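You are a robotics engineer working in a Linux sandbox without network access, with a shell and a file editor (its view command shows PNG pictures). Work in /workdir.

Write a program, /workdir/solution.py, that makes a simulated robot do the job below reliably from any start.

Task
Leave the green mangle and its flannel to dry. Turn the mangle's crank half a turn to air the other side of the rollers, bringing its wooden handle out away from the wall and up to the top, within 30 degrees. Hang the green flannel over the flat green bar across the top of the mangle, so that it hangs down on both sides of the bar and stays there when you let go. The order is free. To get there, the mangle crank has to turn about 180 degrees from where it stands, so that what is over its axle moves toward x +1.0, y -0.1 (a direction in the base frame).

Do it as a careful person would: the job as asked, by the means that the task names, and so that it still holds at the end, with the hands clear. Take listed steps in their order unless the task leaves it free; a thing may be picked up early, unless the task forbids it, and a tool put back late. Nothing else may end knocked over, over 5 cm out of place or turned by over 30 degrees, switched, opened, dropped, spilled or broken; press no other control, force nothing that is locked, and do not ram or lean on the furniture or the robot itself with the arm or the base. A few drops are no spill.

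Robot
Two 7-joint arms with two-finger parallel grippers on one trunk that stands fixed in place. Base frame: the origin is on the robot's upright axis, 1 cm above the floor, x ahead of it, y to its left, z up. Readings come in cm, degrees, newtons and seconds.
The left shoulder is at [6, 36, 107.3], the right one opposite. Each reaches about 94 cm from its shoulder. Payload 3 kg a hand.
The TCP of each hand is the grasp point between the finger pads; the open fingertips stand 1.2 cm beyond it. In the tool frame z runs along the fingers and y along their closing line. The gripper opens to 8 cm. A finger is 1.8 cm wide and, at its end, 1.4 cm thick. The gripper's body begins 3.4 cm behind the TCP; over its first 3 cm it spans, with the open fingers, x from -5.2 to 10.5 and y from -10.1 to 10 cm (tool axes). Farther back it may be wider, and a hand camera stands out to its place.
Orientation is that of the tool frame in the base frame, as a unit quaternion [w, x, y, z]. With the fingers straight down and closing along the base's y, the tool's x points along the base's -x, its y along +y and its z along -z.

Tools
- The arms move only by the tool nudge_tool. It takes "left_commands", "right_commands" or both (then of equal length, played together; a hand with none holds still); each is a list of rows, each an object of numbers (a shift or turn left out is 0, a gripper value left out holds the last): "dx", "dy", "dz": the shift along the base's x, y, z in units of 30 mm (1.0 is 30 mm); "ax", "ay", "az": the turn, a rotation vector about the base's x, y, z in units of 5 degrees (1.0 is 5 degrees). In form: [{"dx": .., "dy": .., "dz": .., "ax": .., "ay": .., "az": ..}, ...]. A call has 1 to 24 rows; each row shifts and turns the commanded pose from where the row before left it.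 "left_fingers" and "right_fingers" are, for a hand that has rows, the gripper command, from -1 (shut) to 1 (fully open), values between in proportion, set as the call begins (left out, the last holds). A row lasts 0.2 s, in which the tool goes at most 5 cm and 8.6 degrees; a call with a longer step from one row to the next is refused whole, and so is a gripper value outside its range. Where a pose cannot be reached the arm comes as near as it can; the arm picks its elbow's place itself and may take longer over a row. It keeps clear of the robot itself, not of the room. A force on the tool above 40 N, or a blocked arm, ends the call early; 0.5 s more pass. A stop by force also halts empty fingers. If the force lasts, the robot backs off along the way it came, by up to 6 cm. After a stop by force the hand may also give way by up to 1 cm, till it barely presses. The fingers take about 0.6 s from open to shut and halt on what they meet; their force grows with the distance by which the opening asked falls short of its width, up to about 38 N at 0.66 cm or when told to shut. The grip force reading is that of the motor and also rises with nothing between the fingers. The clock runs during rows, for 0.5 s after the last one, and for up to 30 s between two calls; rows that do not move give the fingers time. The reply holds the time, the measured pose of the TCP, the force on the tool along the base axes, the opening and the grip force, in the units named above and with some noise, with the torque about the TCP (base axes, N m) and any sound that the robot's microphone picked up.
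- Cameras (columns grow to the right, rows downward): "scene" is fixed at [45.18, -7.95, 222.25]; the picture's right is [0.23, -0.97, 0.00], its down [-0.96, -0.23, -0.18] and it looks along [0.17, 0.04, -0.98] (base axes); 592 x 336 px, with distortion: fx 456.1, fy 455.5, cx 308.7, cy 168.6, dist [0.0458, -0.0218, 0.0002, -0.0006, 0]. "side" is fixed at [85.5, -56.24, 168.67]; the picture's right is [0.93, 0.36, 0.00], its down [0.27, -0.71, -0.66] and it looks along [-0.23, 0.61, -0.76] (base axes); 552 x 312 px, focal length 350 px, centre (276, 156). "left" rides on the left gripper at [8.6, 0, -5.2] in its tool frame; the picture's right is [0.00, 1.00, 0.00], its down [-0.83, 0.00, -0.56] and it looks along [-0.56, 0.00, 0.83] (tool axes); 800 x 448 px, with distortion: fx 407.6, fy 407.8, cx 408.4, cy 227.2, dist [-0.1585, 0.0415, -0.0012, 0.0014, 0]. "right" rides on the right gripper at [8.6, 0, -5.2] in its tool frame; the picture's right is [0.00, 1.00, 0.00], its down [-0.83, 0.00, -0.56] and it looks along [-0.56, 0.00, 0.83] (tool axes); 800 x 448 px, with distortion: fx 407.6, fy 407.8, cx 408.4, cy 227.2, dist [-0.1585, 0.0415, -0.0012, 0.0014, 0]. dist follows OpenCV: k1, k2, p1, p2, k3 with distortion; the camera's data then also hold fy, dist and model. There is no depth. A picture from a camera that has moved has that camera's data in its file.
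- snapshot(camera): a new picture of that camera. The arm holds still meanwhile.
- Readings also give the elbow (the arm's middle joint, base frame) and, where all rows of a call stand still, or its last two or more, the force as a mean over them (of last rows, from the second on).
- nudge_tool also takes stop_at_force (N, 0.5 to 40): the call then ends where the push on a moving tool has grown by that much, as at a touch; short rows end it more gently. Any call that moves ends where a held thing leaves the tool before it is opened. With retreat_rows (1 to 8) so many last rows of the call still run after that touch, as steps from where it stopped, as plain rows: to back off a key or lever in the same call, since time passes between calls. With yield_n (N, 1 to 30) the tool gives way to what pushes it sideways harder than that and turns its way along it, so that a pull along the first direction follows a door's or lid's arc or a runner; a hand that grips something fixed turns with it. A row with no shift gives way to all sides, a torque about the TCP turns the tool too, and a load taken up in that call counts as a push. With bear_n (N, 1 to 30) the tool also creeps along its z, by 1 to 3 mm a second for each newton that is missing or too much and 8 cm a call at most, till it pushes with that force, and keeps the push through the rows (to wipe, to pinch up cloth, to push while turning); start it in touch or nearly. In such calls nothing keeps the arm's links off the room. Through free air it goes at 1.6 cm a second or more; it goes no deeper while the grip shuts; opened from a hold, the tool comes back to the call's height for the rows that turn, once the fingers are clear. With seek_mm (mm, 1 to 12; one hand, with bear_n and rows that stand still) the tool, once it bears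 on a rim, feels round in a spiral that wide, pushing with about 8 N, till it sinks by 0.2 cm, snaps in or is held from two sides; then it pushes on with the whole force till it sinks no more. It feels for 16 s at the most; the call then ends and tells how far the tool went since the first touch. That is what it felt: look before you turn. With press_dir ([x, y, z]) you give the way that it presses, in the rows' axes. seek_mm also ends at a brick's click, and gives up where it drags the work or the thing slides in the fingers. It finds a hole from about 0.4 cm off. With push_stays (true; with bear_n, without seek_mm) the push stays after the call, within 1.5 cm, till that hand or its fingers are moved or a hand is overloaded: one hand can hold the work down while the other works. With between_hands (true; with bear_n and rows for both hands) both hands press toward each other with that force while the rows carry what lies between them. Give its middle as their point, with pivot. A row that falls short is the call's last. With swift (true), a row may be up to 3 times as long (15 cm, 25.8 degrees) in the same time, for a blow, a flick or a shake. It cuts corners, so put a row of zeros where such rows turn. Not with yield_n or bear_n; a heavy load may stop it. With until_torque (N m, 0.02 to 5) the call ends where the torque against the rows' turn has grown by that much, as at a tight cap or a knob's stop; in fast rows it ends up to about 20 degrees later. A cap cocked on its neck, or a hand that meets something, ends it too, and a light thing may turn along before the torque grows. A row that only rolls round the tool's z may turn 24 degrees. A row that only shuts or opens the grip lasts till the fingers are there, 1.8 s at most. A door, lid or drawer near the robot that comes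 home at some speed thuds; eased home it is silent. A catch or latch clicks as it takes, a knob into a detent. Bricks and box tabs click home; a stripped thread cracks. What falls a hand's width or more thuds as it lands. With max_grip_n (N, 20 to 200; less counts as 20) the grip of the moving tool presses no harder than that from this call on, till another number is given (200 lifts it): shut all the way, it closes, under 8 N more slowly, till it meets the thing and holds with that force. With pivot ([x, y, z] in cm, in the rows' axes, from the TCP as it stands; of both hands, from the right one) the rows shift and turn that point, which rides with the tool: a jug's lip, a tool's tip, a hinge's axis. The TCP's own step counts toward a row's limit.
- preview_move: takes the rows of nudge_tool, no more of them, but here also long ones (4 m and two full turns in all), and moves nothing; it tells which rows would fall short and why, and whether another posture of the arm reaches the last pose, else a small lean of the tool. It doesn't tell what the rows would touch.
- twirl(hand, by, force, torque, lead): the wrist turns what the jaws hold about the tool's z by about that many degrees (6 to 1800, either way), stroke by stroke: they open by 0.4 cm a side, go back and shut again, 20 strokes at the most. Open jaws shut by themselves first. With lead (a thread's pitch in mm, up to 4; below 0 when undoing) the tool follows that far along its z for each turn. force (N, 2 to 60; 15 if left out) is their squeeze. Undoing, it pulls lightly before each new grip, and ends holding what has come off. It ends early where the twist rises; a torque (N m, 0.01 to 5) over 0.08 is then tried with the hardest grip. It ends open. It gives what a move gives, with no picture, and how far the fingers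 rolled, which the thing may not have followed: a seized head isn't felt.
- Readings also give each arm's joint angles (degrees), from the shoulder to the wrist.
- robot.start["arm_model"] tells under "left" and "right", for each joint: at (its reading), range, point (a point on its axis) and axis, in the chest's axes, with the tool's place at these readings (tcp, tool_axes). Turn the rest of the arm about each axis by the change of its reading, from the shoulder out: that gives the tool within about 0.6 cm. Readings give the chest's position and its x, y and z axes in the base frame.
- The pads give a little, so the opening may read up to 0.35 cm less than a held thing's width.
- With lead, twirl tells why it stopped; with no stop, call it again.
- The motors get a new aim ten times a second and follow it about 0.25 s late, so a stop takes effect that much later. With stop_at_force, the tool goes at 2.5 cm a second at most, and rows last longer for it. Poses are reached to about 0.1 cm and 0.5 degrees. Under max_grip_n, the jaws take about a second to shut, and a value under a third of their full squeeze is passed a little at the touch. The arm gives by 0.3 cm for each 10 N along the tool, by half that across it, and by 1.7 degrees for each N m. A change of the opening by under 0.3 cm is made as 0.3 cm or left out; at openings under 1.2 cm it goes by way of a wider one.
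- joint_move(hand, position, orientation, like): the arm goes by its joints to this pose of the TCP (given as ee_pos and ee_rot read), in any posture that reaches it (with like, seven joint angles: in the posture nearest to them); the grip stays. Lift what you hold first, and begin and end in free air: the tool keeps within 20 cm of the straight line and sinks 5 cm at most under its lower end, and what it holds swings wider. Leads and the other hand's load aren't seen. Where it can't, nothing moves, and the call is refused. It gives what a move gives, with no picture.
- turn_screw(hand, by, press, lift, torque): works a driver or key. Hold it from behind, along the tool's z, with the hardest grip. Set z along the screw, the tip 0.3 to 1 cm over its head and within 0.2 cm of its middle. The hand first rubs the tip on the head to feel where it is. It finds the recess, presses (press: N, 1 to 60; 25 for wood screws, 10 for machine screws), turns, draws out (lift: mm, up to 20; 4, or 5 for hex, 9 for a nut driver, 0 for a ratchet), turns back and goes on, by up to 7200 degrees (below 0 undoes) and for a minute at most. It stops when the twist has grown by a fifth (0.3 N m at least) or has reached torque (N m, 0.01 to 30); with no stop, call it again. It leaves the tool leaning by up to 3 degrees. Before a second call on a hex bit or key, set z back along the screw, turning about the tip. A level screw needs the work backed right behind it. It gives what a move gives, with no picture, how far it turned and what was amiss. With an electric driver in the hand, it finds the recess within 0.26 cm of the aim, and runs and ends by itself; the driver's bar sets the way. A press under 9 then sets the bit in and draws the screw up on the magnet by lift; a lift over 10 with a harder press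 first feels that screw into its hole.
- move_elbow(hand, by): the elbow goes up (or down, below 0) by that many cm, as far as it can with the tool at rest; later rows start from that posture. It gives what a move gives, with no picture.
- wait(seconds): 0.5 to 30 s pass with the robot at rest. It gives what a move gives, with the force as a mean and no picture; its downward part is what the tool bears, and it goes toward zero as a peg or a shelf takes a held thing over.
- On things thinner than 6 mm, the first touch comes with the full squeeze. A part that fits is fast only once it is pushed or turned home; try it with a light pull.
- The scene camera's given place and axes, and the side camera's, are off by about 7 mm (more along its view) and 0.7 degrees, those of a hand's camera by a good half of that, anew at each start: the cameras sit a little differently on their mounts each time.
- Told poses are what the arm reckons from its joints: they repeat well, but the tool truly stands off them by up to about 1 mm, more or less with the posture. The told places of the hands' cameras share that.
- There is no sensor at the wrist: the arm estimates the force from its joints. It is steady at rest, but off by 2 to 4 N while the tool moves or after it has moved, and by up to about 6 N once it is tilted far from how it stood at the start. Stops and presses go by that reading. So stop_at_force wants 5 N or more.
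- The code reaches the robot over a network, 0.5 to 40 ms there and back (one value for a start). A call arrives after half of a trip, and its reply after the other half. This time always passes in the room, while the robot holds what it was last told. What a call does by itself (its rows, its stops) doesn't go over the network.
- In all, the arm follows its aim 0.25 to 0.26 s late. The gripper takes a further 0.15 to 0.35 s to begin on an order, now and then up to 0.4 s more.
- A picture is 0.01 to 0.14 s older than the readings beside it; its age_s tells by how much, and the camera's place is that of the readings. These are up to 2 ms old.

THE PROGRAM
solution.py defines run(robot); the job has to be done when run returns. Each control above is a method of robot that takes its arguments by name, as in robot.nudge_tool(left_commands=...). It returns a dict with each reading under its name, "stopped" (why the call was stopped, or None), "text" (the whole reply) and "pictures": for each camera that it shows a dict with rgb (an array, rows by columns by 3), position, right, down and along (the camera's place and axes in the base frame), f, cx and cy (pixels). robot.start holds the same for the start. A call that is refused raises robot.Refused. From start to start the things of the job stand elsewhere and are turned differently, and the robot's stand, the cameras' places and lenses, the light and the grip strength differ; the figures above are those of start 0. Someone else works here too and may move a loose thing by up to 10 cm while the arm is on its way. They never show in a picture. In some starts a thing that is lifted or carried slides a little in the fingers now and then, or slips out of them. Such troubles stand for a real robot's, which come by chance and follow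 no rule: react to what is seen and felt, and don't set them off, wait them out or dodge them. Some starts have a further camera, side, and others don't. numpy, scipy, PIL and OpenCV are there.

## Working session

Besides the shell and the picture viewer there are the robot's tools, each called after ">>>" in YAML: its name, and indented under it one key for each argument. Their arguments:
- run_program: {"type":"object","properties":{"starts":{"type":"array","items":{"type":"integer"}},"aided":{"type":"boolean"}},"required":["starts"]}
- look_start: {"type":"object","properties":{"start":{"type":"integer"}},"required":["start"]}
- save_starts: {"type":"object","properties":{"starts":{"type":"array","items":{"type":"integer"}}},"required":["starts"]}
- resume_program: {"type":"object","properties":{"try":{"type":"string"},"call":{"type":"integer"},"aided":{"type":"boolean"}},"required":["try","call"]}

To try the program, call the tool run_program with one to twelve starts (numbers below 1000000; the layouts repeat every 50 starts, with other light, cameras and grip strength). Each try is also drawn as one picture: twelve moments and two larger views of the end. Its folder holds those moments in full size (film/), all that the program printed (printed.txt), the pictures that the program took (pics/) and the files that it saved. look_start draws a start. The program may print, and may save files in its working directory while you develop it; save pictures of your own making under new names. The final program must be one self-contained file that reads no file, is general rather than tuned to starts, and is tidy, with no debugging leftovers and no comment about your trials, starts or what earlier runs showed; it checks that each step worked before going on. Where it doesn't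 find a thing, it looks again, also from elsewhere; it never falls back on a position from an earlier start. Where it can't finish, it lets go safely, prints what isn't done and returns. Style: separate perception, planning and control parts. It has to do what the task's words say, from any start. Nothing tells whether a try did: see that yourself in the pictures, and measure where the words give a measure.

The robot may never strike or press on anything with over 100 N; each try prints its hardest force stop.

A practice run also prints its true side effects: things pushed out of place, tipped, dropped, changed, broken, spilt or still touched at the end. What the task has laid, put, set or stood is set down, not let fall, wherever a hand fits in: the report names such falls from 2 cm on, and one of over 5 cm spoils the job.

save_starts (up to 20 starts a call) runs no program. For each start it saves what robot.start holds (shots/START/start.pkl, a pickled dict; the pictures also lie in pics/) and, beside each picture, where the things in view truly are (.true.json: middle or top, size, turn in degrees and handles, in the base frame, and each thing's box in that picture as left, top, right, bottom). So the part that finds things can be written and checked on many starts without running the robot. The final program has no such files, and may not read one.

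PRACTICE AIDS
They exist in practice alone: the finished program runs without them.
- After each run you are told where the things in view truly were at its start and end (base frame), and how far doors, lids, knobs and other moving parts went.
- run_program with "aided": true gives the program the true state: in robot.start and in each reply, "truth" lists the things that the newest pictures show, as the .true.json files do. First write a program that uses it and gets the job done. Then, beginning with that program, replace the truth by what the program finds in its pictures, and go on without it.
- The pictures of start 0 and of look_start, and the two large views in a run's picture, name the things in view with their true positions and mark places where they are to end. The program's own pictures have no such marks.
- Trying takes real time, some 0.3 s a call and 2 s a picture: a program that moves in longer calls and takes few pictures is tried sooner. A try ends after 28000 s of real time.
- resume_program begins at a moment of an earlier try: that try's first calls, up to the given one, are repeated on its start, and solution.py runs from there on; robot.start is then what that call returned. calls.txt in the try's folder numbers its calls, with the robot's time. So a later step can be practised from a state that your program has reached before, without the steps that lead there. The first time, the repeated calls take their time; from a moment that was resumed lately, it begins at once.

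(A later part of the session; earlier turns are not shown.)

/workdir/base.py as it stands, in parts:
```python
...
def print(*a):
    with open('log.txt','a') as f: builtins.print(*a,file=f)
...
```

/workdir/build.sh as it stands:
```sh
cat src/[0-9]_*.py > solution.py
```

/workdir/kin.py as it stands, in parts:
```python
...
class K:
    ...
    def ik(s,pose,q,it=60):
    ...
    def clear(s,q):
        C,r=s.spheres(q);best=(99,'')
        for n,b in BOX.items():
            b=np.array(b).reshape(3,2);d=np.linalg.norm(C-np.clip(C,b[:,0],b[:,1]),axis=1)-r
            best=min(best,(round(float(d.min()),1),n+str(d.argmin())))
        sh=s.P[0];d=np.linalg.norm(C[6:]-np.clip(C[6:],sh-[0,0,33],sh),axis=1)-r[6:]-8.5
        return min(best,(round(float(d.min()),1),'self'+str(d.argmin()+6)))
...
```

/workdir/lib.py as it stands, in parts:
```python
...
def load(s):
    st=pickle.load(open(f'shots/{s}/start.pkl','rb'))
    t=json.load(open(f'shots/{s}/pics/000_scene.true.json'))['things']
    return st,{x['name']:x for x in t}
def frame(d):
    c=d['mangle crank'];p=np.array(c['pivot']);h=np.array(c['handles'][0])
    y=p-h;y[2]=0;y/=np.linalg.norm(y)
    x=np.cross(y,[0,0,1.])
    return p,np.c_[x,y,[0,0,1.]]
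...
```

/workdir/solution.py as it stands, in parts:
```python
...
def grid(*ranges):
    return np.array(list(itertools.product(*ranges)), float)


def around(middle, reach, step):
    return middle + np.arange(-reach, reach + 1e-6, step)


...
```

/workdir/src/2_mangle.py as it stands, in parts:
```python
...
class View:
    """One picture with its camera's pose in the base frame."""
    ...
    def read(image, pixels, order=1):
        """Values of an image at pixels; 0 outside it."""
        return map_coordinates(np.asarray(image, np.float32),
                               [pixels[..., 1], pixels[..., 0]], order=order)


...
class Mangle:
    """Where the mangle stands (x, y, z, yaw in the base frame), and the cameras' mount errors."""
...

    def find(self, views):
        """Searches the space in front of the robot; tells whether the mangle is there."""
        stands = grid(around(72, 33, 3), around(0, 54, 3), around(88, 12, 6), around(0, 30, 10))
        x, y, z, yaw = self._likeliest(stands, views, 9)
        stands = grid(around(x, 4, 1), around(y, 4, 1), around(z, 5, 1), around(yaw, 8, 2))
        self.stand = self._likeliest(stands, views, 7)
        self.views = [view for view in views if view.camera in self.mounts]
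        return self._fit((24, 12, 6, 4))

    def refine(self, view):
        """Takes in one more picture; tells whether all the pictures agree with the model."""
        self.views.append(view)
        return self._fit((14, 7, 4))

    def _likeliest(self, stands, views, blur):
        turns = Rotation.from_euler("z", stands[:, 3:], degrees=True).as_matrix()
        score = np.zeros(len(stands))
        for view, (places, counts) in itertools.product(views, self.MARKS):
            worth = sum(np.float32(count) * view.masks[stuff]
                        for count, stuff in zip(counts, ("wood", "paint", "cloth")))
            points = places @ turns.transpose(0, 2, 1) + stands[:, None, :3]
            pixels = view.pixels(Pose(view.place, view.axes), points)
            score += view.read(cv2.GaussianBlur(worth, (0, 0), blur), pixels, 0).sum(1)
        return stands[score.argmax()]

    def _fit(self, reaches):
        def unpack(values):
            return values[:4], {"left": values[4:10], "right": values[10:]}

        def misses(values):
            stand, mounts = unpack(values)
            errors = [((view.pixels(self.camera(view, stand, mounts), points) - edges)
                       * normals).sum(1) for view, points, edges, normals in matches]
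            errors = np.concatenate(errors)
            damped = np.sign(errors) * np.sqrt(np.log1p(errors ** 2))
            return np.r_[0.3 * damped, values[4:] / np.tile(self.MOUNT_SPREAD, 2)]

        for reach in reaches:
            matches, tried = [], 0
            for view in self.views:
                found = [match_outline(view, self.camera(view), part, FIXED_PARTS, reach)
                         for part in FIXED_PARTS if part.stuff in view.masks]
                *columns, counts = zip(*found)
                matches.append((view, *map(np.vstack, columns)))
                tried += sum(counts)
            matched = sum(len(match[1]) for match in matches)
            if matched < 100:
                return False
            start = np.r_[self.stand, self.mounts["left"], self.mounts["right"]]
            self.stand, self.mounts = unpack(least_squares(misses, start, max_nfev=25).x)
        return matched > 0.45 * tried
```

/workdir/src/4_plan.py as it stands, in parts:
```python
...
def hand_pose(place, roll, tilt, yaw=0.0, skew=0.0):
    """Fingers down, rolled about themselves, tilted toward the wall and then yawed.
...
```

```bash
cd /workdir && cat src/5_control.py src/6_job.py dbg.py kin.py; ls; ls runs 2>/dev/null
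```

```text
# ======================================================================================
# Control
# ======================================================================================

class Arm:
    """One arm, moved in the mangle's frame.  Its aim, the commanded pose, is in the base frame."""

    def __init__(self, robot, side, mangle):
        self.robot, self.side, self.mangle = robot, side, mangle
        self.reply = robot.start
        self.aim = self._measured()

    def reading(self, name):
        return np.array(self.reply[f"{self.side}_{name}"], float)

    @property
    def pose(self):
        (origin, frame), (place, axes) = self.mangle.frame, self._measured()
        return Pose((place - origin) @ frame, frame.T @ axes)

    @property
    def shoulder(self):
        start, (origin, frame) = self.robot.start, self.mangle.frame
        offset = np.dot(start["arm_model"][self.side]["point"][0], start["chest axes"])
        return (start["chest position"] + offset - origin) @ frame

    def look(self):
        return View(self.side, self.robot.snapshot(camera=self.side)["pictures"][self.side])

    def grip(self, opening, **options):
        """Sets the jaws and gives the opening that they come to."""
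        self._nudge([{"dx": 0.0}], **{f"{self.side}_fingers": opening / 4 - 1}, **options)
        return self.reading("grip_width")

    def follow(self, way, step=4.0, **options):
        way = [self._in_base(pose) for pose in way]
        self._play(way, step, **options)
        self._check_arrival(way[-1])

    def slide(self, start, end):
        """From a touch, wipes along with a light push."""
        level = (self.pose.place[2] - start.place[2]) * Z
        self.follow([shifted(end, level)], 0.4, bear_n=4, press_dir=[0, 0, -1])
        self.aim = self._measured()

    def touch(self, pose):
        """Comes down on a pose from above until the fingertips bear on something."""
        self.follow([shifted(pose, 6 * Z)])
        self._play([self._in_base(shifted(pose, 0.5 * Z))], 1.0, stop_at_force=5)
        self.aim = self._measured()
        if not self.reply["stopped"]:
            raise Trouble("the fingertips met nothing")

    def swing(self, pose, posture):
        """Goes to a pose in free air by the joints, to end in a posture like the given one."""
        goal = self._in_base(pose)
        self.reply = self.robot.joint_move(
            hand=self.side, position=goal.place.tolist(), like=posture,
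            orientation=np.roll(Rotation.from_matrix(goal.axes).as_quat(), 1).tolist())
        self._check_arrival(goal)

    def _measured(self):
        axes = Rotation.from_quat(np.roll(self.reading("ee_rot"), -1)).as_matrix()
        return Pose(self.reading("ee_pos"), axes)

    def _in_base(self, pose):
        origin, frame = self.mangle.frame
        return Pose(origin + frame @ pose.place, frame @ pose.axes)

    def _play(self, way, step, **options):
        rows = [dict(zip(("dx", "dy", "dz", "ax", "ay", "az"), [*shift / 3, *twist / 5]))
                for shift, twist in rows_along(self.aim, way, step)]
        for first in range(0, len(rows), 24):
            self._nudge(rows[first:first + 24], **options)
            if self.reply["stopped"] or "out of reach" in self.reply["text"]:
                break

    def _nudge(self, rows, **options):
        self.reply = self.robot.nudge_tool(**{f"{self.side}_commands": rows}, **options)

    def _check_arrival(self, goal):
        self.aim = self._measured()
        if self.reply["stopped"]:
            raise Trouble(self.reply["stopped"])
        if "out of reach" in self.reply["text"] or np.linalg.norm(self.aim.place - goal.place) > 1.5:
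            raise Trouble(f"the {self.side} hand fell short of its aim")
        self.aim = goal


class Job:
    """The right hand turns the crank and then watches; the left hand hangs the flannel."""

    def __init__(self, robot):
        self.robot, self.mangle = robot, Mangle()
        self.left, self.right = (Arm(robot, side, self.mangle) for side in ("left", "right"))

    def find_mangle(self):
        views = [View(camera, picture) for camera, picture in self.robot.start["pictures"].items()]
        if not self.mangle.find(views):
            return False
        self.right.follow([BOARD_VIEW])
        return self.mangle.refine(self.right.look())

    def see_crank(self):
        self.right.swing(CRANK_VIEWS[0], RIGHT_POSTURE)
        view = self.right.look()
        self.mangle.refine(view)
        return crank_angle(view, self.mangle.camera(view))

    def turn_crank(self, angle):
        arm, offset = self.right, np.zeros(3)
        arm.grip(5.6)
        arm.follow([drawn_back(handle_grip(angle), 9)])
        for stroke in crank_strokes(angle):
            arm.follow([shifted(stroke[0], offset)], 2)
            if abs(arm.grip(0, max_grip_n=30) - 2 * HANDLE_RADIUS) > 0.5:
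                raise Trouble("the jaws missed the handle")
            offset = arm.pose.place - stroke[0].place
            arm.follow([shifted(pose, offset) for pose in stroke])
            arm.grip(4.6)
        arm.follow([drawn_back(arm.pose, 7), CRANK_VIEWS[0]])

    def silhouette(self, arm):
        view = arm.look()
        return Silhouette(view, self.mangle.camera(view))


def run(robot):
    j = Job(robot)
    L, R, m, sil = j.left, j.right, j.mangle, j.silhouette
    try:
        assert j.find_mangle()
        j.turn_crank(j.see_crank())
        print("crank", j.see_crank())
        R.follow([BOARD_VIEW])
        L.grip(7)
        L.swing(FRONT_VIEW,LEFT_POSTURE);m.refine(L.look())
        D=Drape.fit(BOARD,[sil(R)],grid([-18,-13],[-8,0,8],[-30,0,30],[70],[70]))
        w,skew=scooping_way(D,L.shoulder)
        L.follow([shifted(w[0],12*Z),w[0]]);D=Drape.fit(BOARD,[sil(R),sil(L)],grid([-18,-13],[-8,0,8],[-30,0,30],[70],[70]))
        w,skew=scooping_way(D,L.shoulder)
        L.follow(w,1.5);L.grip(0)
        L.follow([shifted(w[-1],(2.5,0,7))]+hanging_way(skew)[:3],2)
        R.look()
        L.follow(hanging_way(skew)[3:],1.5)
        L.grip(2)
        L.follow([hand_pose((4,0,26),-90,40,0,skew),hand_pose((-10,0,28),-90,55,0,skew),FRONT_VIEW],3)
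        for _ in range(3):
            s=[sil(L),sil(R)];R.follow([REAR_VIEW]);s.append(sil(R));R.follow([BOARD_VIEW])
            D=Drape.fit(BAR,s,grid([-4,0,4],[-6,0,6],[0],[70],[70]))
            print(D.shape.round(1), round(D.misfit, 2))
            if abs(D.x) < 1.2 or D.misfit > .3: break
            a,b=evening_way(D);L.grip(6);L.touch(a);L.slide(a,b);L.follow([shifted(L.pose,6*Z),FRONT_VIEW])
    except Trouble as e: print(e)

import time as _time
np.set_printoptions(precision=2,suppress=True,linewidth=220)
def LOG(*a):
    with open('log.txt','a') as f: print(*a,file=f)
def _show(s,tag):
    r=s.reply
    if s.mangle.stand is None: return
    ex=[l for l in r['text'].split('\n') if not l.startswith(('left_','right_','chest','time')) and 'allow a turn' not in l and 'stops so far' not in l]
    LOG(tag,s.side,'t',r['time'],'p',s.pose.place,'F',(s.reading('contact_force')@s.mangle.frame.axes).round(1),'w',r[s.side+'_grip_width'],'q',np.round(r[s.side+'_joint angles']).astype(int).tolist(),ex or '')
_n=Arm._nudge
def _nudge(s,rows,**k):
    _n(s,rows,**k);_show(s,'N')
Arm._nudge=_nudge
_s=Arm.swing
def _swing(s,*a,**k):
    try: _s(s,*a,**k)
    finally: _show(s,'J')
Arm.swing=_swing
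_TF={}
def TRUTH(r,m):
    for x in r.get('truth') or []:
        if x['name']=='mangle crank':
            if not _TF:
                p=np.array(x['pivot']);y=p-x['handles'][0];_TF['f']=np.r_[p,np.degrees(np.arctan2(-y[0],y[1]))]
            LOG('  T crank',x['now'],'err',(m.stand[:3]-_TF['f'][:3])@m.frame.axes,round(m.stand[3]-_TF['f'][3],2))
    for x in r.get('truth') or []:
        if x['name']=='green flannel' and _TF:
            p,R=_TF['f'][:3],turn(Z,_TF['f'][3])
            LOG('  T flannel',((np.array(x['centre'])-p)@R).round(1),np.round((np.array(x['own_corners'])-p)@R,1).tolist(),'top',round(x['top_z']-p[2],1))
def _look(s):
    r=s.robot.snapshot(camera=s.side)
    if s.mangle.stand is not None:
        if not _TF: TRUTH(s.robot.start,s.mangle)
        TRUTH(r,s.mangle)
    return View(s.side,r['pictures'][s.side])
Arm.look=_look
_f=Drape.fit.__func__
def _fit(c,ledge,*a,**k):
    t=_time.time();D=_f(c,ledge,*a,**k)
    LOG('  D','bar' if ledge is BAR else 'board',D.shape.round(1),round(D.misfit,3),D.points[[0,-1,-1,0],[0,0,-1,-1]].round(1).tolist(),round(_time.time()-t,1));return D
Drape.fit=classmethod(_fit)
_c=crank_angle
def crank_angle(*a):
    r=_c(*a);LOG('  C',r);return r
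from lib import *
import solution as S
from scipy.spatial.transform import Rotation as Rot
np.set_printoptions(precision=1,suppress=True,linewidth=200)
def rod(a,t):
    K=np.array([[0,-a[2],a[1]],[a[2],0,-a[0]],[-a[1],a[0],0]]);return np.eye(3)+np.sin(t)*K+(1-np.cos(t))*K@K
class K:
    def __init__(s,n,side):
        st,d=load(n);p,R=frame(d);a=st['arm_model'][side];c=np.array(st['chest position'])
        s.at=np.array(a['at']);s.lim=np.array(a['range']);s.P=(np.array(a['point'])+c-p)@R;s.A=np.array(a['axis'])@R
        s.tcp=(np.array(a['tcp'])+c-p)@R;s.T=R.T@np.array(a['tool_axes']).T
    def fk(s,q):
        R=np.eye(3);t=np.zeros(3);P=[];A=[]
        for i in range(7):
            P.append(R@s.P[i]+t);A.append(R@s.A[i])
            Q=rod(s.A[i],np.radians(q[i]-s.at[i]));t=t+R@(s.P[i]-Q@s.P[i]);R=R@Q
        return R@s.tcp+t,R@s.T,np.array(P),np.array(A)
    def ik(s,pose,q,it=60):
        q=np.array(q,float)
        for _ in range(it):
            p,R,P,A=s.fk(q)
            e=np.r_[(pose.place-p)/30,Rot.from_matrix(pose.axes@R.T).as_rotvec()]
            if abs(e).max()<2e-3: return q
            J=np.vstack([np.cross(A,p-P).T/30,A.T])
            d=J.T@np.linalg.solve(J@J.T+1e-3*np.eye(6),e);d*=min(1,.4/abs(d).max())
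            q=np.clip(q+np.degrees(d),s.lim[:,0],s.lim[:,1])
    def spheres(s,q):
        p,R,P,A=s.fk(q);o=[]
        for t in np.linspace(0,1,4): o.append((P[1]+t*(P[2]-P[1]),7))
        for k in(-5,5): o.append((P[3]+k*A[3],6.5))
        u=A[4]*np.sign(A[4]@(P[4]-P[3]))
        for t in (0,10,20,30): o.append((P[4]-t*u,6))
        for k in(-7,7): o.append((P[5]+k*A[5],5.5))
        for t in (12,20,26): o.append((p-t*R[:,2],5.5))
        for k in(-7.5,-3,3,7.5): o.append((p-7.5*R[:,2]+k*R[:,1],3))
        o.append((p+R@[8.6,0,-6],3))
        return np.array([a for a,b in o]),np.array([b for a,b in o])
    def clear(s,q):
        C,r=s.spheres(q);best=(99,'')
        for n,b in BOX.items():
            b=np.array(b).reshape(3,2);d=np.linalg.norm(C-np.clip(C,b[:,0],b[:,1]),axis=1)-r
            best=min(best,(round(float(d.min()),1),n+str(d.argmin())))
        sh=s.P[0];d=np.linalg.norm(C[6:]-np.clip(C[6:],sh-[0,0,33],sh),axis=1)-r[6:]-8.5
        return min(best,(round(float(d.min()),1),'self'+str(d.argmin()+6)))
BOX=dict(board=(-22,-3,-19.5,19.5,.5,3),frame=(-4.4,4.4,-20,20,-10,14),bar=(-3,3,-20,20,14,16),tray=(3,30,-19.5,19.5,-2,3),wall=(30,50,-200,200,-100,200),shelf=(7,30,-80,30,52,90),rack=(-12,30,27,120,-100,120),dryer=(-10,30,-88,-48,-100,-22))
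if __name__=='__main__':
    st,d=load(102);p,R=frame(d);L,Rr=st['pictures']['left'],st['pictures']['right']
    for n,a,b in (('lid',(293,225),(530,205)),('lidtop',(241,228),(503,193)),('washer',(165,213),(313,197))):
        x,e=tri([(np.array(L['position']),ray(L,a)[0]),(np.array(Rr['position']),ray(Rr,b)[0])]);print(n,(x-p)@R,e)
    k=K(102,'left');rng=np.random.default_rng(0)
    for roll,skews in ((90,(0,-30,-60)),(-90,(45,60,75,90))):
      for skew in skews:
        for t0 in (45,60,75,90):
            way=[S.hand_pose(S.handle_place(a0+a,-31),roll,t0-a,0,skew) for a0 in range(0,180,45) for a in (0,15,30,45)]
            way=[S.drawn_back(way[0],8)]+way;best=None
            for _ in range(12):
                q=k.ik(way[0],k.at+rng.normal(0,40,7))
                if q is None: continue
                qs=[q]
                for w in way[1:]:
                    q=k.ik(w,q)
                    if q is None: break
                    qs.append(q)
                else:
                    qs=np.array(qs);c=min(k.clear(x) for x in qs);mg=np.minimum(qs-k.lim[:,0],k.lim[:,1]-qs).min()
                    sc=min(c[0],mg/3)
                    if best is None or sc>best[0]: best=(round(sc,1),c,round(mg),qs[0].round().tolist(),qs[-1].round().tolist())
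            print(roll,skew,t0,best and best[1:])
avg.py
base.py
build.sh
dbg.py
dims.py
dims2.py
exp.py
kin.py
lib.py
mont.py
ov.py
pics
runs
shots
solution.py
src
start0
t.py
tab.py
tab2.py
tdrape.py
tfind.py
v
vm.py
003_start29
004_start29
005_start0
005_start1
005_start16
005_start2
005_start28
005_start29
005_start3
005_start34
005_start4
005_start5
005_start6
005_start7
006_start7
007_start3
007_start7
008_start0
008_start16
008_start27
008_start29
008_start3
008_start4
009_start0
009_start12
009_start27
009_start29
009_start4
009_start7
010_start0
010_start101
010_start102
010_start108
010_start109
010_start110
010_start111
010_start112
010_start113
010_start114
010_start127
010_start7
011_start102
```

```bash
cd /workdir && cat lib.py tfind.py mont.py tdrape.py exp.py; ls runs/011_start102 runs/011_start102/* runs/010_start0 runs/010_start0/pics; ls shots | tr '\n' ' '
```

```text
import json,pickle,numpy as np,cv2
def load(s):
    st=pickle.load(open(f'shots/{s}/start.pkl','rb'))
    t=json.load(open(f'shots/{s}/pics/000_scene.true.json'))['things']
    return st,{x['name']:x for x in t}
def frame(d):
    c=d['mangle crank'];p=np.array(c['pivot']);h=np.array(c['handles'][0])
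    y=p-h;y[2]=0;y/=np.linalg.norm(y)
    x=np.cross(y,[0,0,1.])
    return p,np.c_[x,y,[0,0,1.]]
def K(c): return np.array([[c['f'],0,c['cx']],[0,c.get('fy',c['f']),c['cy']],[0,0,1.]])
def D(c): return np.array(c.get('dist',np.zeros(5)),float)
def Rc(c): return np.array([c['right'],c['down'],c['along']],float)
def proj(c,P):
    Q=(np.atleast_2d(P)-np.array(c['position']))@Rc(c).T
    x=Q[:,0]/Q[:,2];y=Q[:,1]/Q[:,2];k1,k2,p1,p2,k3=D(c)
    r=x*x+y*y;g=1+k1*r+k2*r*r+k3*r**3
    xd=x*g+2*p1*x*y+p2*(r+2*x*x);yd=y*g+p1*(r+2*y*y)+2*p2*x*y
    uv=np.c_[xd*c['f']+c['cx'],yd*c.get('fy',c['f'])+c['cy']]
    uv[Q[:,2]<=0]=-1e4
    return uv
def ray(c,uv):
    n=cv2.undistortPointsIter(np.array(uv,float).reshape(-1,1,2),K(c),D(c),None,None,(3,40,1e-9)).reshape(-1,2)
    d=np.c_[n,np.ones(len(n))]@Rc(c)
    return d/np.linalg.norm(d,axis=1)[:,None]
def rect(c,o,u,v,ur,vr,res=10):
    U,V=np.meshgrid(np.arange(ur[0],ur[1],1/res),np.arange(vr[0],vr[1],1/res))
    uv=proj(c,o+U.reshape(-1,1)*u+V.reshape(-1,1)*v).astype(np.float32)
    return cv2.remap(c['rgb'],uv[:,0].reshape(U.shape),uv[:,1].reshape(U.shape),cv2.INTER_CUBIC)
def tri(rays):
    A=np.zeros((3,3));b=np.zeros(3)
    for o,d in rays:
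        M=np.eye(3)-np.outer(d,d);A+=M;b+=M@o
    p=np.linalg.solve(A,b)
    return p,[round(float(np.linalg.norm(np.cross(p-o,d))),2) for o,d in rays]
def loadpic(f):
    c=json.load(open(f.replace('.png','.json')));c['rgb']=cv2.imread(f)[:,:,::-1].copy()
    for k in ('position','right','down','along'): c[k]=np.array(c[k])
    return c
from lib import *
import solution as S,time,sys
out=[]
for s in range(0,40,int(sys.argv[1])):
    st,d=load(s);p,R=frame(d);t=time.time()
    m=S.Mangle();ok=m.find([S.View(k,st['pictures'][k]) for k in('left','right','scene')])
    e=np.r_[(m.stand[:3]-p)@R,m.stand[3]-np.degrees(np.arctan2(R[1,0],R[0,0]))];out.append(e)
    if not ok or abs(e).max()>1: print(s,ok,e.round(2))
print(np.mean(out,0).round(2),np.std(out,0).round(2),time.time()-t)
ims=[]
for v in m.views:
    im=cv2.resize(v.rgb[:,:,::-1].astype(np.uint8),None,fx=1.5,fy=1.5)
    for part in S.FIXED_PARTS+[S.handle_solid(0)]:
        for u in v.pixels(m.camera(v),part.outline(m.camera(v).place)[0]): cv2.circle(im,tuple((u*1.5+.75).astype(int)),1,(255,0,255),-1)
        if part.stuff in v.masks:
            for u in S.match_outline(v,m.camera(v),part,S.FIXED_PARTS,6)[1]: cv2.circle(im,tuple((u*1.5+.75).astype(int)),1,(255,255,0),-1)
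    ims.append(im)
cv2.imwrite('v/a.png',np.vstack(ims))
import sys,cv2,numpy as np
def mont(files,out,cols=3,w=640,labels=None):
    ims=[]
    for i,f in enumerate(files):
        im=cv2.imread(f) if isinstance(f,str) else f
        im=cv2.resize(im,(w,int(w*0.565)),interpolation=cv2.INTER_AREA if im.shape[1]>w else cv2.INTER_CUBIC)
        lab=labels[i] if labels else (f[-28:] if isinstance(f,str) else str(i))
        cv2.putText(im,lab,(4,14),0,0.45,(0,255,255),1)
        ims.append(im)
    while len(ims)%cols: ims.append(ims[0]*0)
    cv2.imwrite(out,np.vstack([np.hstack(ims[i:i+cols]) for i in range(0,len(ims),cols)]))
if __name__=='__main__':
    mont(sys.argv[4:],sys.argv[1],int(sys.argv[2]),int(sys.argv[3]))
from lib import *
import solution as S,glob,sys,time,re
from mont import mont
np.set_printoptions(precision=1,suppress=True,linewidth=200)
ims=[]
def draw(sil,d):
    im=sil.view.rgb[:,:,::-1].astype(np.uint8).copy();P=d.points
    for Q in (P[0],P[-1],P[:,0],P[:,-1],P[::4,::3].reshape(-1,3)):
        for u in sil.view.pixels(sil.pose,Q): cv2.circle(im,tuple((u+.5).astype(int)),2,(255,0,255),-1)
    return im
if __name__=='__main__':
  for s in (0,1,3,7,29):
    st,d=load(s);p,R=frame(d)
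    fs=sorted(glob.glob(f'runs/005_start{s}/pics/*_left.png')+glob.glob(f'runs/005_start{s}/pics/*_right.png'))
    V=lambda f:S.View('left' if 'left' in f else 'right',loadpic(f))
    m=S.Mangle();m.find([S.View(k,st['pictures'][k]) for k in('left','right','scene')])
    e=lambda:np.r_[(m.stand[:3]-p)@R,m.stand[3]-np.degrees(np.arctan2(R[1,0],R[0,0]))].round(2).tolist()
    print(s,e(),m.refine(V(fs[3])),e(),[S.crank_angle(v,m.camera(v)) for v in map(V,fs[:6])])
    tr=[l for l in open(f'runs/005_start{s}/printed.txt') if 'flannel' in l]
    for ledge,ff,g,t in ((S.BOARD,fs[3:4],S.grid([-18,-13],[-8,0,8],[-60,-30,0,30,60,90],[70],[70]),tr[0]),(S.BAR,fs[-2:],S.grid([-4,0,4],[-6,0,6],[0],[70],[70]),tr[-1])):
        t0=time.time();sil=[S.Silhouette(v,m.camera(v)) for v in map(V,ff)]
        D=S.Drape.fit(ledge,sil,g)
        print('  ',D.shape,round(D.misfit,3),D.points[[0,-1,-1,0],[0,0,-1,-1]].round(1).tolist(),round(time.time()-t0,1));print('      ',t[:150])
        if s in(0,3): ims+=[draw(x,D) for x in sil]
  mont(ims,'v/m.png',3,660)
def run(robot):
    m=Mangle();P=robot.start['pictures']
    LOG(m.find([View(k,P[k]) for k in('left','right','scene')]))
    L,R=Arm(robot,'left',m),Arm(robot,'right',m)
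    sil=lambda a:(lambda v:Silhouette(v,m.camera(v)))(a.look())
    try:
        R.follow([BOARD_VIEW]);v=R.look();LOG(m.refine(v))
        R.follow(CRANK_VIEWS[:1]);v=R.look();LOG(m.refine(v))
        a=crank_angle(v,m.camera(v))
        R.follow([drawn_back(handle_grip(a),10)]);v=R.look();crank_angle(v,m.camera(v))
        R.grip(5.6);off=np.zeros(3)
        for st in crank_strokes(a):
            R.follow([shifted(st[0],off)],2);R.grip(0,max_grip_n=30);off=R.pose.place-st[0].place;LOG('off',off)
            R.follow([shifted(p,off) for p in st]);R.grip(4.6)
        R.follow([drawn_back(R.pose,7),CRANK_VIEWS[0]]);v=R.look();crank_angle(v,m.camera(v))
        R.follow([BOARD_VIEW])
        L.swing(FRONT_VIEW,LEFT_POSTURE);LOG(m.refine(L.look()))
        D=Drape.fit(BOARD,[sil(R)],grid([-18,-13],[-8,0,8],[-30,0,30],[70],[70]))
        w,skew=scooping_way(D,L.shoulder);LOG('skew',skew)
        L.grip(7)
        L.follow([shifted(w[0],12*Z),w[0]]);Drape.fit(BOARD,[sil(R),sil(L)],[D.shape])
        L.follow(w[1:],1.5);L.look();L.grip(0);L.look()
        L.follow([shifted(w[-1],(2.5,0,7))]+hanging_way(skew),2)
        LOG('HELD');R.look()
        L.grip(2)
        L.follow([hand_pose((4,0,26),-90,40,0,skew),hand_pose((-10,0,28),-90,55,0,skew),FRONT_VIEW],3)
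        s=[sil(L),sil(R)];R.follow([REAR_VIEW]);s.append(sil(R));R.follow([BOARD_VIEW])
        D=Drape.fit(BAR,s,grid([-4,0,4],[-6,0,6],[0],[70],[70]))
    except Trouble as e: print(e)
runs/010_start0:
calls.txt
film
film.png
log.txt
pics
printed.txt
solution.py

runs/010_start0/pics:
000_left.json
000_left.png
000_right.json
000_right.png
000_scene.json
000_scene.png
000_side.json
000_side.png
002_right.json
002_right.png
005_right.json
005_right.png
031_right.json
031_right.png
036_left.json
036_left.png
037_right.json
037_right.png
040_right.json
040_right.png
041_left.json
041_left.png
047_right.json
047_right.png
052_left.json
052_left.png
053_right.json
053_right.png
055_right.json
055_right.png

runs/011_start102:
pics

runs/011_start102/pics:
000_left.json
000_left.png
000_right.json
000_right.png
000_scene.json
000_scene.png
000_side.json
000_side.png
0 1 10 100 102 103 104 105 106 107 11 115 116 117 118 119 12 120 121 122 123 124 125 126 128 129 13 130 131 132 133 134 135 136 137 138 139 14 15 152 16 162 164 166 17 173 177 178 179 18 19 2 20 202 21 216 22 23 24 25 252 26 266 27 28 29 3 30 302 31 316 32 33 34 35 352 36 366 37 38 39 4 402 416 452 466 47 48 49 5 50 502 51 516 52 53 54 55 552 56 57 58 59 6 60 61 62 63 64 65 66 67 68 69 7 70 71 72 73 74 75 76 77 78 79 8 80 81 82 83 84 85 86 87 88 89 9 97 98 99 
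```

>>> look_start:
  start: 102

```text
time: 0.0
left_ee_pos: [39.17, 54.87, 132.8]
left_ee_rot: [-0.001, 0.0, 1.0, 0.0]
left_contact_force: [0.0, 0.0, 0.0]
left_wrist_torque: [0.0, 0.0, 0.0]
left_grip_width: 8.0
left_finger_force: 0.1
left_joint angles: [-20.1, -27.5, -6.5, 108.0, -3.1, 99.5, -26.4]
left_elbow: [-1.2, 34.4, 139.11]
right_ee_pos: [48.43, 2.91, 127.82]
right_ee_rot: [0.0, 0.0, 1.0, 0.0]
right_contact_force: [0.0, 0.0, 0.0]
right_wrist_torque: [0.0, 0.0, 0.0]
right_grip_width: 8.0
right_finger_force: 0.0
right_joint angles: [37.9, 4.9, 4.9, 81.9, -0.4, 93.2, 42.8]
right_elbow: [14.08, -28.81, 138.09]
chest position: [0.02, -0.01, 107.3]
chest axes: [[1.0, 0.0, 0.0], [0.0, 1.0, 0.0], [0.0, 0.0, 1.0]]
pictures: runs/017_start102/pics/000_scene.png, runs/017_start102/pics/000_right.png, runs/017_start102/pics/000_left.png, runs/017_start102/pics/000_side.png
```

```bash
cd /workdir && python mont.py v/m.png 2 800 runs/017_start102/pics/000_{scene,side,left,right}.png; cat runs/010_start0/calls.txt | cut -c1-150 | head -70; python - <<'E'
from lib import *
import os
for s in sorted(map(int,os.listdir('shots'))):
    st,d=load(s);p,R=frame(d)
    yaw=np.degrees(np.arctan2(R[1,0],R[0,0]))
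    if abs(yaw)>15 or s%50==2:
        print(s,p.round(1),round(yaw,1),((np.array(st['left_ee_pos'])-p)@R).round(0),((np.array(st['right_ee_pos'])-p)@R).round(0),list(st['pictures']))
E
```

```text
1 4.4 s nudge_tool
2 4.4 s snapshot
3 9.0 s joint_move
4 9.0 s snapshot
5 10.8 s nudge_tool
6 12.9 s nudge_tool
7 14.4 s nudge_tool
8 16.1 s nudge_tool
9 18.7 s nudge_tool
10 20.6 s nudge_tool
11 22.6 s nudge_tool
12 23.9 s nudge_tool
13 26.5 s nudge_tool
14 27.6 s nudge_tool
15 29.6 s nudge_tool
16 31.2 s nudge_tool
17 33.8 s nudge_tool
18 35.3 s nudge_tool
19 37.2 s nudge_tool
20 38.8 s nudge_tool
21 41.4 s nudge_tool
22 42.9 s nudge_tool
23 45.1 s nudge_tool
24 46.1 s joint_move
25 46.1 s snapshot
26 49.6 s nudge_tool
27 50.9 s nudge_tool
28 54.2 s joint_move
29 54.2 s snapshot
30 54.7 s snapshot
31 57.1 s nudge_tool
32 57.1 s snapshot
33 57.2 s snapshot
34 60.2 s nudge_tool
35 61.7 s nudge_tool
36 66.4 s nudge_tool
37 66.4 s snapshot
38 68.0 s nudge_tool
39 69.1 s nudge_tool
40 72.2 s nudge_tool
41 72.2 s snapshot
42 72.3 s snapshot
43 75.0 s nudge_tool
44 75.0 s snapshot
45 77.7 s nudge_tool
2 [69.9 22.2 90. ] 6.7 [-21.  12.  40.] [-27. -32.  43.] ['scene', 'right', 'left', 'side']
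52 [69.9 22.2 89.5] 6.7 [-14.   6.  38.] [-20. -35.  35.] ['scene', 'right', 'left', 'side']
102 [33.7 65.1 88.3] 51.8 [ -5. -11.  45.] [-40. -50.  40.] ['scene', 'right', 'left', 'side']
152 [69.9 22.2 89.7] 6.7 [-19.  12.  42.] [-24. -34.  41.] ['scene', 'right', 'left', 'side']
202 [33.7 65.1 89. ] 51.8 [ -4. -12.  36.] [-41. -41.  41.] ['scene', 'right', 'left', 'side']
252 [33.7 65.1 88.7] 51.8 [-11. -17.  36.] [-42. -52.  38.] ['scene', 'right', 'left', 'side']
302 [69.9 22.2 90. ] 6.7 [-20.   4.  44.] [-12. -47.  36.] ['scene', 'right', 'left', 'side']
352 [33.7 65.1 88.2] 51.8 [ -2. -19.  43.] [-42. -41.  39.] ['scene', 'right', 'left', 'side']
402 [33.7 65.1 88.4] 51.8 [-10. -19.  38.] [-37. -47.  36.] ['scene', 'right', 'left', 'side']
452 [33.7 65.1 88.3] 51.8 [-14. -13.  42.] [-43. -43.  45.] ['scene', 'right', 'left', 'side']
502 [69.9 22.2 90. ] 6.7 [-16.   3.  40.] [-27. -31.  44.] ['scene', 'right', 'left', 'side']
552 [33.7 65.1 88.1] 51.8 [-21. -15.  43.] [-37. -47.  34.] ['scene', 'right', 'left', 'side']
```

View /workdir/v/m.png

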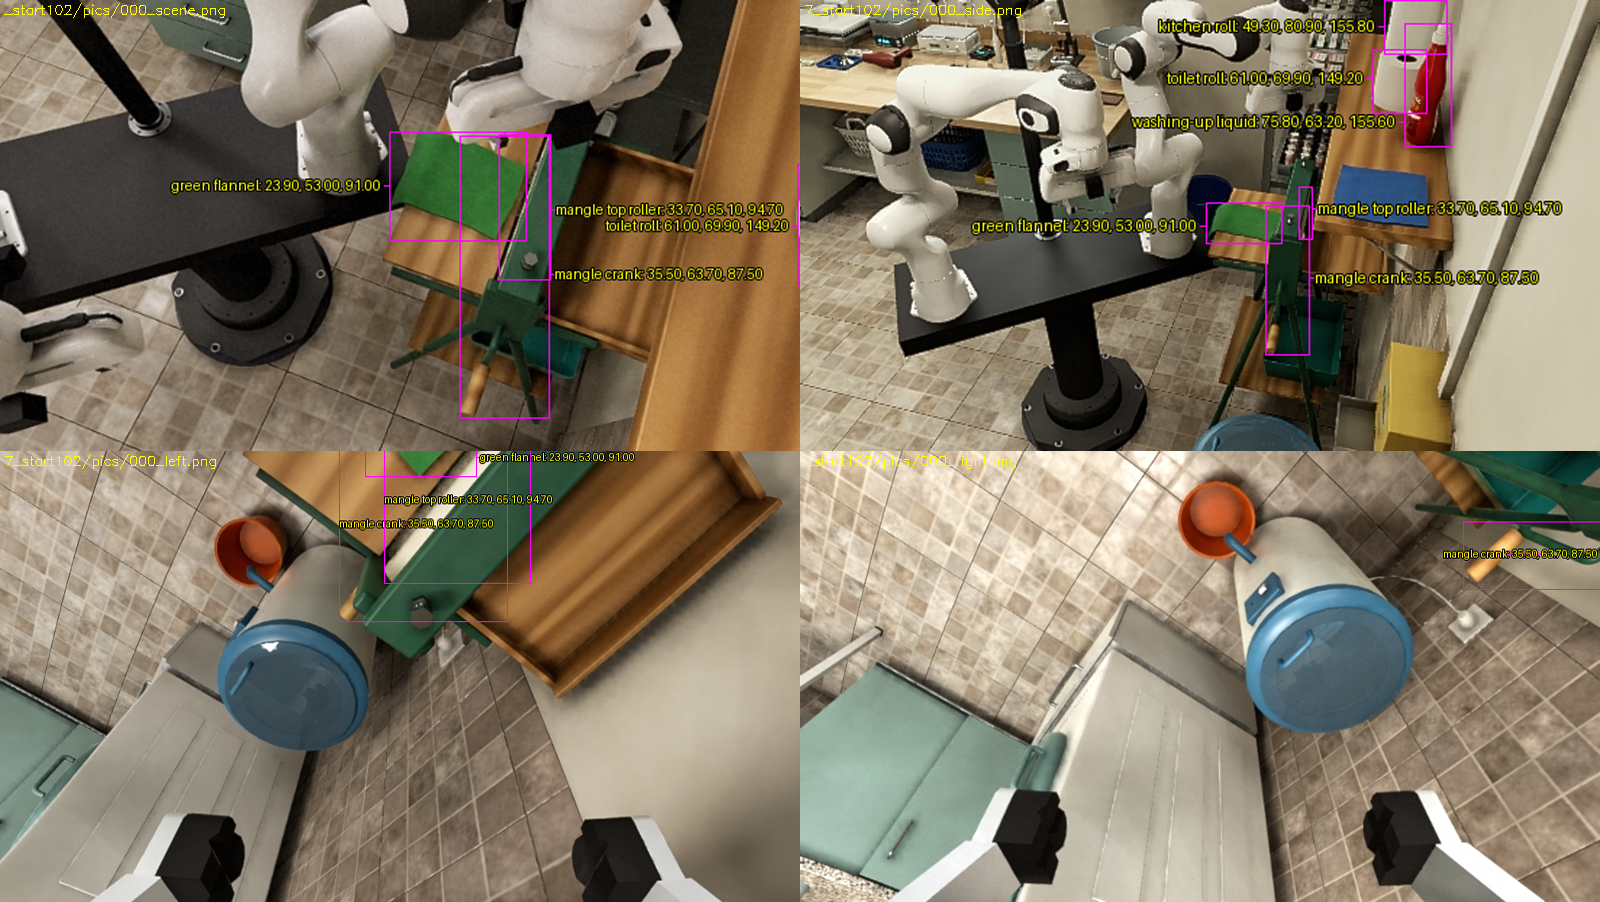

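```bash
cd /workdir && python - <<'E'
import re
s=open('src/2_mangle.py').read()
s=s.replace('''        stands = grid(around(72, 33, 3), around(0, 54, 3), around(88, 12, 6), around(0, 30, 10))
''','''        distance, bearing, z, askew = grid(around(75, 30, 3), around(0, 85, 2.5),
                                           around(88, 12, 6), around(0, 30, 10)).T
        stands = np.c_[distance * np.cos(np.radians(bearing)),
                       distance * np.sin(np.radians(bearing)), z, bearing + askew]
''')
open('src/2_mangle.py','w').write(s)
E
sh build.sh; cat > tfind2.py <<'E'
from lib import *
import solution as S,time,sys,os
from multiprocessing import Pool
def one(s):
    st,d=load(s);p,R=frame(d);t=time.time()
    cams=[k for k in st['pictures'] if k!='side' or len(sys.argv)>2]
    m=S.Mangle();ok=m.find([S.View(k,st['pictures'][k]) for k in cams])
    e=np.r_[(m.stand[:3]-p)@R,m.stand[3]-np.degrees(np.arctan2(R[1,0],R[0,0]))]
    if not ok or abs(e).max()>1 or s in T: print(s,ok,e.round(2),round(time.time()-t,1),flush=True)
    return e
T=[102,202,252,352,402,452,552]
if __name__=='__main__':
    ss=T if sys.argv[1]=='t' else sorted(map(int,os.listdir('shots')))
    out=Pool(4).map(one,ss);print(np.mean(out,0).round(2),np.std(out,0).round(2))
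E
nproc; OMP_NUM_THREADS=1 python tfind2.py all
```

```text
2
10 True [-1.03  0.01  0.53  0.18] 3.3
102 False [ 1.68 -2.22 -8.67 -0.48] 3.7
452 True [ 0.25  0.13 -0.22 -0.3 ] 3.4
252 True [ 0.32 -0.04 -0.49 -0.23] 3.7
552 True [ 0.16  0.04 -0.76 -0.5 ] 3.6
352 True [ 0.12 -0.25 -0.92 -0.53] 2.5
402 True [-0.02 -0.38  0.07  0.1 ] 2.2
202 True [ 0.56  0.09 -0.93 -0.14] 2.3
[-0.15 -0.08 -0.18 -0.05] [0.33 0.29 0.79 0.22]
```

```bash
cd /workdir && python - <<'E'
s=open('src/2_mangle.py').read()
a=s.index('    def find(self, views):');b=s.index('    def _likeliest')
s=s[:a]+'''    def find(self, views):
        """Searches the space around the robot's front; tells whether the mangle is there."""
        self.views = [view for view in views if view.camera in self.mounts]
        distance, bearing, height, askew = grid(around(75, 30, 3), around(0, 85, 2.5),
                                                around(88, 12, 6), around(0, 30, 10)).T
        stands = np.c_[distance * np.cos(np.radians(bearing)),
                       distance * np.sin(np.radians(bearing)), height, bearing + askew]
        stands = stands[np.argsort(-self._scores(stands, views, 9))]
        for x, y, z, yaw in stands[np.sort(np.unique(stands[:, 2], return_index=True)[1])]:
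            near = grid(around(x, 4, 1), around(y, 4, 1), around(z, 3, 1), around(yaw, 8, 2))
            self.stand = near[self._scores(near, views, 7).argmax()]
            self.mounts = {side: np.zeros(6) for side in self.mounts}
            if self._fit((24, 12, 6, 4)):
                return True
        self.stand = None
        return False

    def refine(self, view):
        """Takes in one more picture; tells whether all the pictures agree with the model."""
        self.views.append(view)
        return self._fit((14, 7, 4))

'''+s[b:]
s=s.replace('def _likeliest(','def _scores(').replace("        return stands[score.argmax()]\n","        return score\n")
s=s.replace("        return matched > 0.45 * tried","        self.share = (matched, tried, np.median(abs(misses(np.r_[self.stand, self.mounts['left'], self.mounts['right']])[:-12])) / .3)\n        return matched > 0.45 * tried")
open('src/2_mangle.py','w').write(s)
E
sh build.sh; cat > tfind3.py <<'E'
from lib import *
import solution as S,time,sys,os
from multiprocessing import Pool
def one(s):
    st,d=load(s);p,R=frame(d);t=time.time()
    cams=[k for k in st['pictures'] if k!='side']
    m=S.Mangle();f=m._fit;out=[]
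    def fit(r):
        m.share=(0,1,9);f(r)
        e=np.r_[(m.stand[:3]-p)@R,m.stand[3]-np.degrees(np.arctan2(R[1,0],R[0,0]))]
        out.append((round(float(abs(e).max()),1),m.share[0],round(m.share[0]/m.share[1],2),round(float(m.share[2]),2)));return False
    m._fit=fit;m.find([S.View(k,st['pictures'][k]) for k in cams])
    print(s,out,flush=True);return out
T=[102,202,252,352,402,452,552]
if __name__=='__main__':
    ss=T+list(range(0,40,2))
    out=Pool(2).map(one,ss)
E
OMP_NUM_THREADS=1 python tfind3.py
```

```text
402 [(0.4, 263, 0.89, 0.46), (0.4, 260, 0.88, 0.45), (36.7, 134, 0.43, 0.14), (28.5, 0, 0.0, 9.0), (0.4, 262, 0.89, 0.41)]
102 [(8.7, 185, 0.41, 0.27), (0.4, 301, 0.86, 0.33), (8.7, 185, 0.41, 0.28), (4.4, 192, 0.45, 0.33), (9.6, 0, 0.0, 9.0)]
452 [(0.3, 424, 0.9, 0.34), (0.3, 424, 0.9, 0.34), (39.8, 175, 0.37, 0.1), (31.1, 0, 0.0, 9.0), (0.3, 423, 0.9, 0.34)]
202 [(1.0, 366, 0.88, 0.38), (1.0, 366, 0.88, 0.37), (1.0, 366, 0.88, 0.36), (1.0, 367, 0.88, 0.34), (35.7, 0, 0.0, 9.0)]
552 [(0.8, 356, 0.93, 0.22), (0.8, 353, 0.93, 0.21), (0.8, 332, 0.86, 0.18), (3.0, 258, 0.61, 0.18), (14.9, 0, 0.0, 9.0)]
252 [(0.5, 267, 0.88, 0.29), (0.5, 266, 0.88, 0.28), (25.4, 0, 0.0, 9.0), (40.4, 157, 0.46, 0.09), (15.7, 0, 0.0, 9.0)]
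0 [(0.7, 814, 0.8, 0.47), (0.7, 814, 0.8, 0.47), (0.7, 812, 0.8, 0.46), (0.7, 814, 0.8, 0.47), (0.7, 814, 0.8, 0.47)]
352 [(0.9, 278, 0.82, 0.5), (0.9, 278, 0.82, 0.47), (0.9, 277, 0.82, 0.53), (1.0, 278, 0.82, 0.51), (34.6, 0, 0.0, 9.0)]
2 [(0.4, 946, 0.81, 0.42), (0.4, 946, 0.81, 0.43), (0.4, 945, 0.81, 0.42), (0.4, 945, 0.81, 0.42), (69.3, 0, 0.0, 9.0)]
10 [(1.0, 846, 0.86, 0.41), (1.0, 846, 0.86, 0.41), (1.0, 846, 0.86, 0.41), (1.0, 846, 0.86, 0.41), (7.2, 0, 0.0, 9.0)]
4 [(0.7, 844, 0.75, 0.44), (0.7, 844, 0.75, 0.44), (0.7, 843, 0.75, 0.44), (63.0, 0, 0.0, 9.0), (11.0, 154, 0.22, 1.23)]
12 [(0.8, 978, 0.85, 0.38), (0.8, 978, 0.85, 0.38), (0.8, 976, 0.85, 0.38), (66.0, 0, 0.0, 9.0), (15.6, 0, 0.0, 9.0)]
6 [(0.3, 979, 0.92, 0.4), (0.3, 980, 0.92, 0.4), (0.3, 980, 0.92, 0.4), (0.3, 980, 0.92, 0.4), (0.3, 980, 0.92, 0.4)]
14 [(0.3, 872, 0.86, 0.47), (0.3, 871, 0.85, 0.46), (0.3, 871, 0.85, 0.46), (0.3, 872, 0.86, 0.47), (26.7, 100, 0.16, 0.12)]
16 [(0.5, 887, 0.85, 0.5), (0.5, 887, 0.85, 0.49), (0.5, 887, 0.85, 0.49), (0.5, 889, 0.85, 0.49), (72.1, 0, 0.0, 9.0)]
8 [(0.6, 865, 0.87, 0.49), (0.6, 866, 0.87, 0.49), (0.6, 865, 0.87, 0.49), (0.6, 865, 0.87, 0.48), (68.7, 296, 0.24, 0.39)]
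26 [(0.3, 868, 0.85, 0.36), (0.3, 868, 0.85, 0.36), (0.3, 869, 0.85, 0.36), (0.3, 868, 0.85, 0.36), (23.4, 101, 0.19, 0.18)]
18 [(0.6, 948, 0.8, 0.47), (0.6, 948, 0.8, 0.47), (0.6, 948, 0.8, 0.47), (0.6, 948, 0.8, 0.48), (12.6, 135, 0.17, 0.15)]
28 [(0.2, 923, 0.81, 0.37), (0.2, 923, 0.81, 0.37), (0.2, 923, 0.81, 0.37), (0.2, 923, 0.81, 0.37), (7.9, 154, 0.16, 0.35)]
20 [(0.2, 911, 0.87, 0.48), (0.2, 912, 0.87, 0.49), (0.2, 911, 0.87, 0.48), (0.2, 912, 0.87, 0.48), (47.3, 106, 0.16, 0.31)]
30 [(0.5, 867, 0.83, 0.38), (0.5, 867, 0.83, 0.39), (0.5, 867, 0.83, 0.39), (0.5, 865, 0.83, 0.37), (0.5, 866, 0.83, 0.39)]
22 [(0.2, 925, 0.77, 0.47), (0.2, 925, 0.77, 0.47), (0.2, 925, 0.77, 0.47), (0.2, 926, 0.77, 0.47), (0.2, 927, 0.77, 0.47)]
32 [(0.4, 895, 0.81, 0.49), (0.4, 897, 0.81, 0.49), (0.4, 895, 0.81, 0.49), (0.4, 895, 0.81, 0.49), (15.3, 185, 0.28, 0.87)]
24 [(0.2, 909, 0.85, 0.41), (0.2, 910, 0.85, 0.41), (0.2, 909, 0.85, 0.41), (0.2, 909, 0.85, 0.4), (0.2, 909, 0.85, 0.41)]
34 [(0.5, 842, 0.81, 0.38), (0.5, 842, 0.81, 0.38), (0.5, 842, 0.81, 0.39), (0.5, 399, 0.37, 0.55), (11.3, 109, 0.13, 0.46)]
36 [(0.8, 970, 0.82, 0.41), (0.8, 970, 0.82, 0.41), (0.8, 970, 0.82, 0.41), (0.8, 970, 0.82, 0.41), (0.8, 970, 0.82, 0.41)]
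38 [(0.2, 881, 0.79, 0.48), (0.2, 880, 0.79, 0.48), (0.2, 881, 0.79, 0.48), (13.5, 294, 0.23, 0.37), (0.2, 881, 0.79, 0.48)]
```

```bash
cd /workdir && python - <<'E'
s=open('src/2_mangle.py').read()
a=s.index('        for x, y, z, yaw in stands[np.sort');b=s.index('    def _scores')
s=s[:a]+'''        fits = []
        for x, y, z, yaw in stands[np.sort(np.unique(stands[:, 2], return_index=True)[1])]:
            near = grid(around(x, 4, 1), around(y, 4, 1), around(z, 3, 1), around(yaw, 8, 2))
            self.stand = near[self._scores(near, views, 7).argmax()]
            self.mounts = {side: np.zeros(6) for side in self.mounts}
            fits.append((self._fit((24, 12, 6, 4)), self.stand, self.mounts))
            if fits[-1][0] > 0.75:
                break
        share, self.stand, self.mounts = max(fits, key=lambda fit: fit[0])
        return share > 0.55

    def refine(self, view):
        """Takes in one more picture; tells whether all the pictures agree with the model."""
        self.views.append(view)
        return self._fit((14, 7, 4)) > 0.5

'''+s[b:]
a=s.index('        self.share =')
s=s[:a]+'        return matched / tried\n\n'
s=s.replace('''            if matched < 100:
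                return False''','''            if matched < 100:
                return 0.0''').replace('''    def _fit(self, reaches):
''','''    def _fit(self, reaches):
        """Pulls the model onto the pictures' edges; gives the share of its outline found there."""
''')
open('src/2_mangle.py','w').write(s)
E
sh build.sh; OMP_NUM_THREADS=1 python tfind2.py t
cat > k2.py <<'E'
from kin import *
rng=np.random.default_rng(0)
def best(k,way,n=10,q0=None):
    out=None
    for i in range(n):
        q=k.ik(way[0],k.at+rng.normal(0,40,7) if q0 is None else np.array(q0)+rng.normal(0,10*(i>0),7))
        if q is None: continue
        qs=[q]
        for w in way[1:]:
            q=k.ik(w,q)
            if q is None: break
            qs.append(q)
        else:
            qs=np.array(qs);c=min(k.clear(x) for x in qs);mg=np.minimum(qs-k.lim[:,0],k.lim[:,1]-qs).min()
            sc=min(c[0]+2,mg/3)
            if out is None or sc>out[0]: out=(round(sc,1),c,round(mg),qs[0].round().astype(int).tolist(),qs[-1].round().astype(int).tolist())
    return out and out[1:]
if __name__=='__main__':
    k=K(102,'left');print(k.lim)
    for name,x,rolls in (('C',-8.5,(0,180)),('mid',-17,(90,-90))):
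      for roll in rolls:
        for tilt in (0,10,20):
          for skew in ((0,) if name=='C' else (-30,-15,0,15,30)):
            if name=='mid' and tilt: continue
            way=[S.hand_pose(p,roll,t,0,skew) for p,t in (((x,0,3.5),tilt),((x-1,0,12),tilt),((-10,0,24),tilt),((-5,0,26),20),((1,0,25),30),((6,0,20),30))]
            print(name,roll,tilt,skew,best(k,way))
E
python k2.py
```

```text
252 True [ 0.32 -0.04 -0.49 -0.23] 3.4
202 True [ 0.57  0.09 -0.96 -0.14] 3.6
352 True [ 0.12 -0.25 -0.92 -0.53] 3.6
102 True [-0.03  0.37 -0.07 -0.45] 4.2
452 True [ 0.25  0.13 -0.22 -0.3 ] 2.5
402 True [ 0.01 -0.38  0.02  0.12] 2.7
552 True [ 0.1   0.08 -0.79 -0.51] 2.7
[ 0.19 -0.   -0.49 -0.29] [0.19 0.23 0.38 0.22]
[[-164.  164.]
 [ -99.   99.]
 [-164.  164.]
 [   6.  174.]
 [-164.  164.]
 [ -33.  179.]
 [-209.  119.]]
C 0 0 0 ((-1.1, 'frame12'), 5, [-23, -27, -27, 169, -20, 36, 21], [-26, -29, -23, 154, -30, 25, 27])
C 0 10 0 ((0.8, 'frame12'), 1, [-12, -35, -47, 173, -51, 32, 41], [-5, -35, -43, 152, -50, 33, 41])
C 0 20 0 None
C 180 0 0 ((-3.0, 'frame19'), 0, [27, -99, -80, 162, -83, 102, -120], [41, -97, -61, 148, -95, 96, -123])
C 180 10 0 ((-3.0, 'frame19'), 3, [19, -94, -81, 169, -90, 91, -121], [37, -89, -62, 148, -91, 88, -122])
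C 180 20 0 None
mid 90 0 -30 ((-1.6, 'board19'), 1, [33, -66, -65, 171, -68, 99, -193], [41, -58, -60, 144, -87, 95, -199])
mid 90 0 -15 ((0.3, 'rack9'), 0, [27, -96, -73, 174, -78, 112, -199], [48, -89, -60, 147, -98, 107, -206])
mid 90 0 0 None
mid 90 0 15 None
mid 90 0 30 None
mid -90 0 -30 None
mid -90 0 -15 None
mid -90 0 0 None
mid -90 0 15 ((-0.3, 'rack9'), 0, [28, -99, -74, 174, -79, 115, -18], [49, -92, -60, 147, -100, 110, -26])
mid -90 0 30 ((-0.4, 'rack9'), 4, [39, -79, -70, 170, -73, 113, -9], [51, -74, -62, 144, -96, 111, -19])
```

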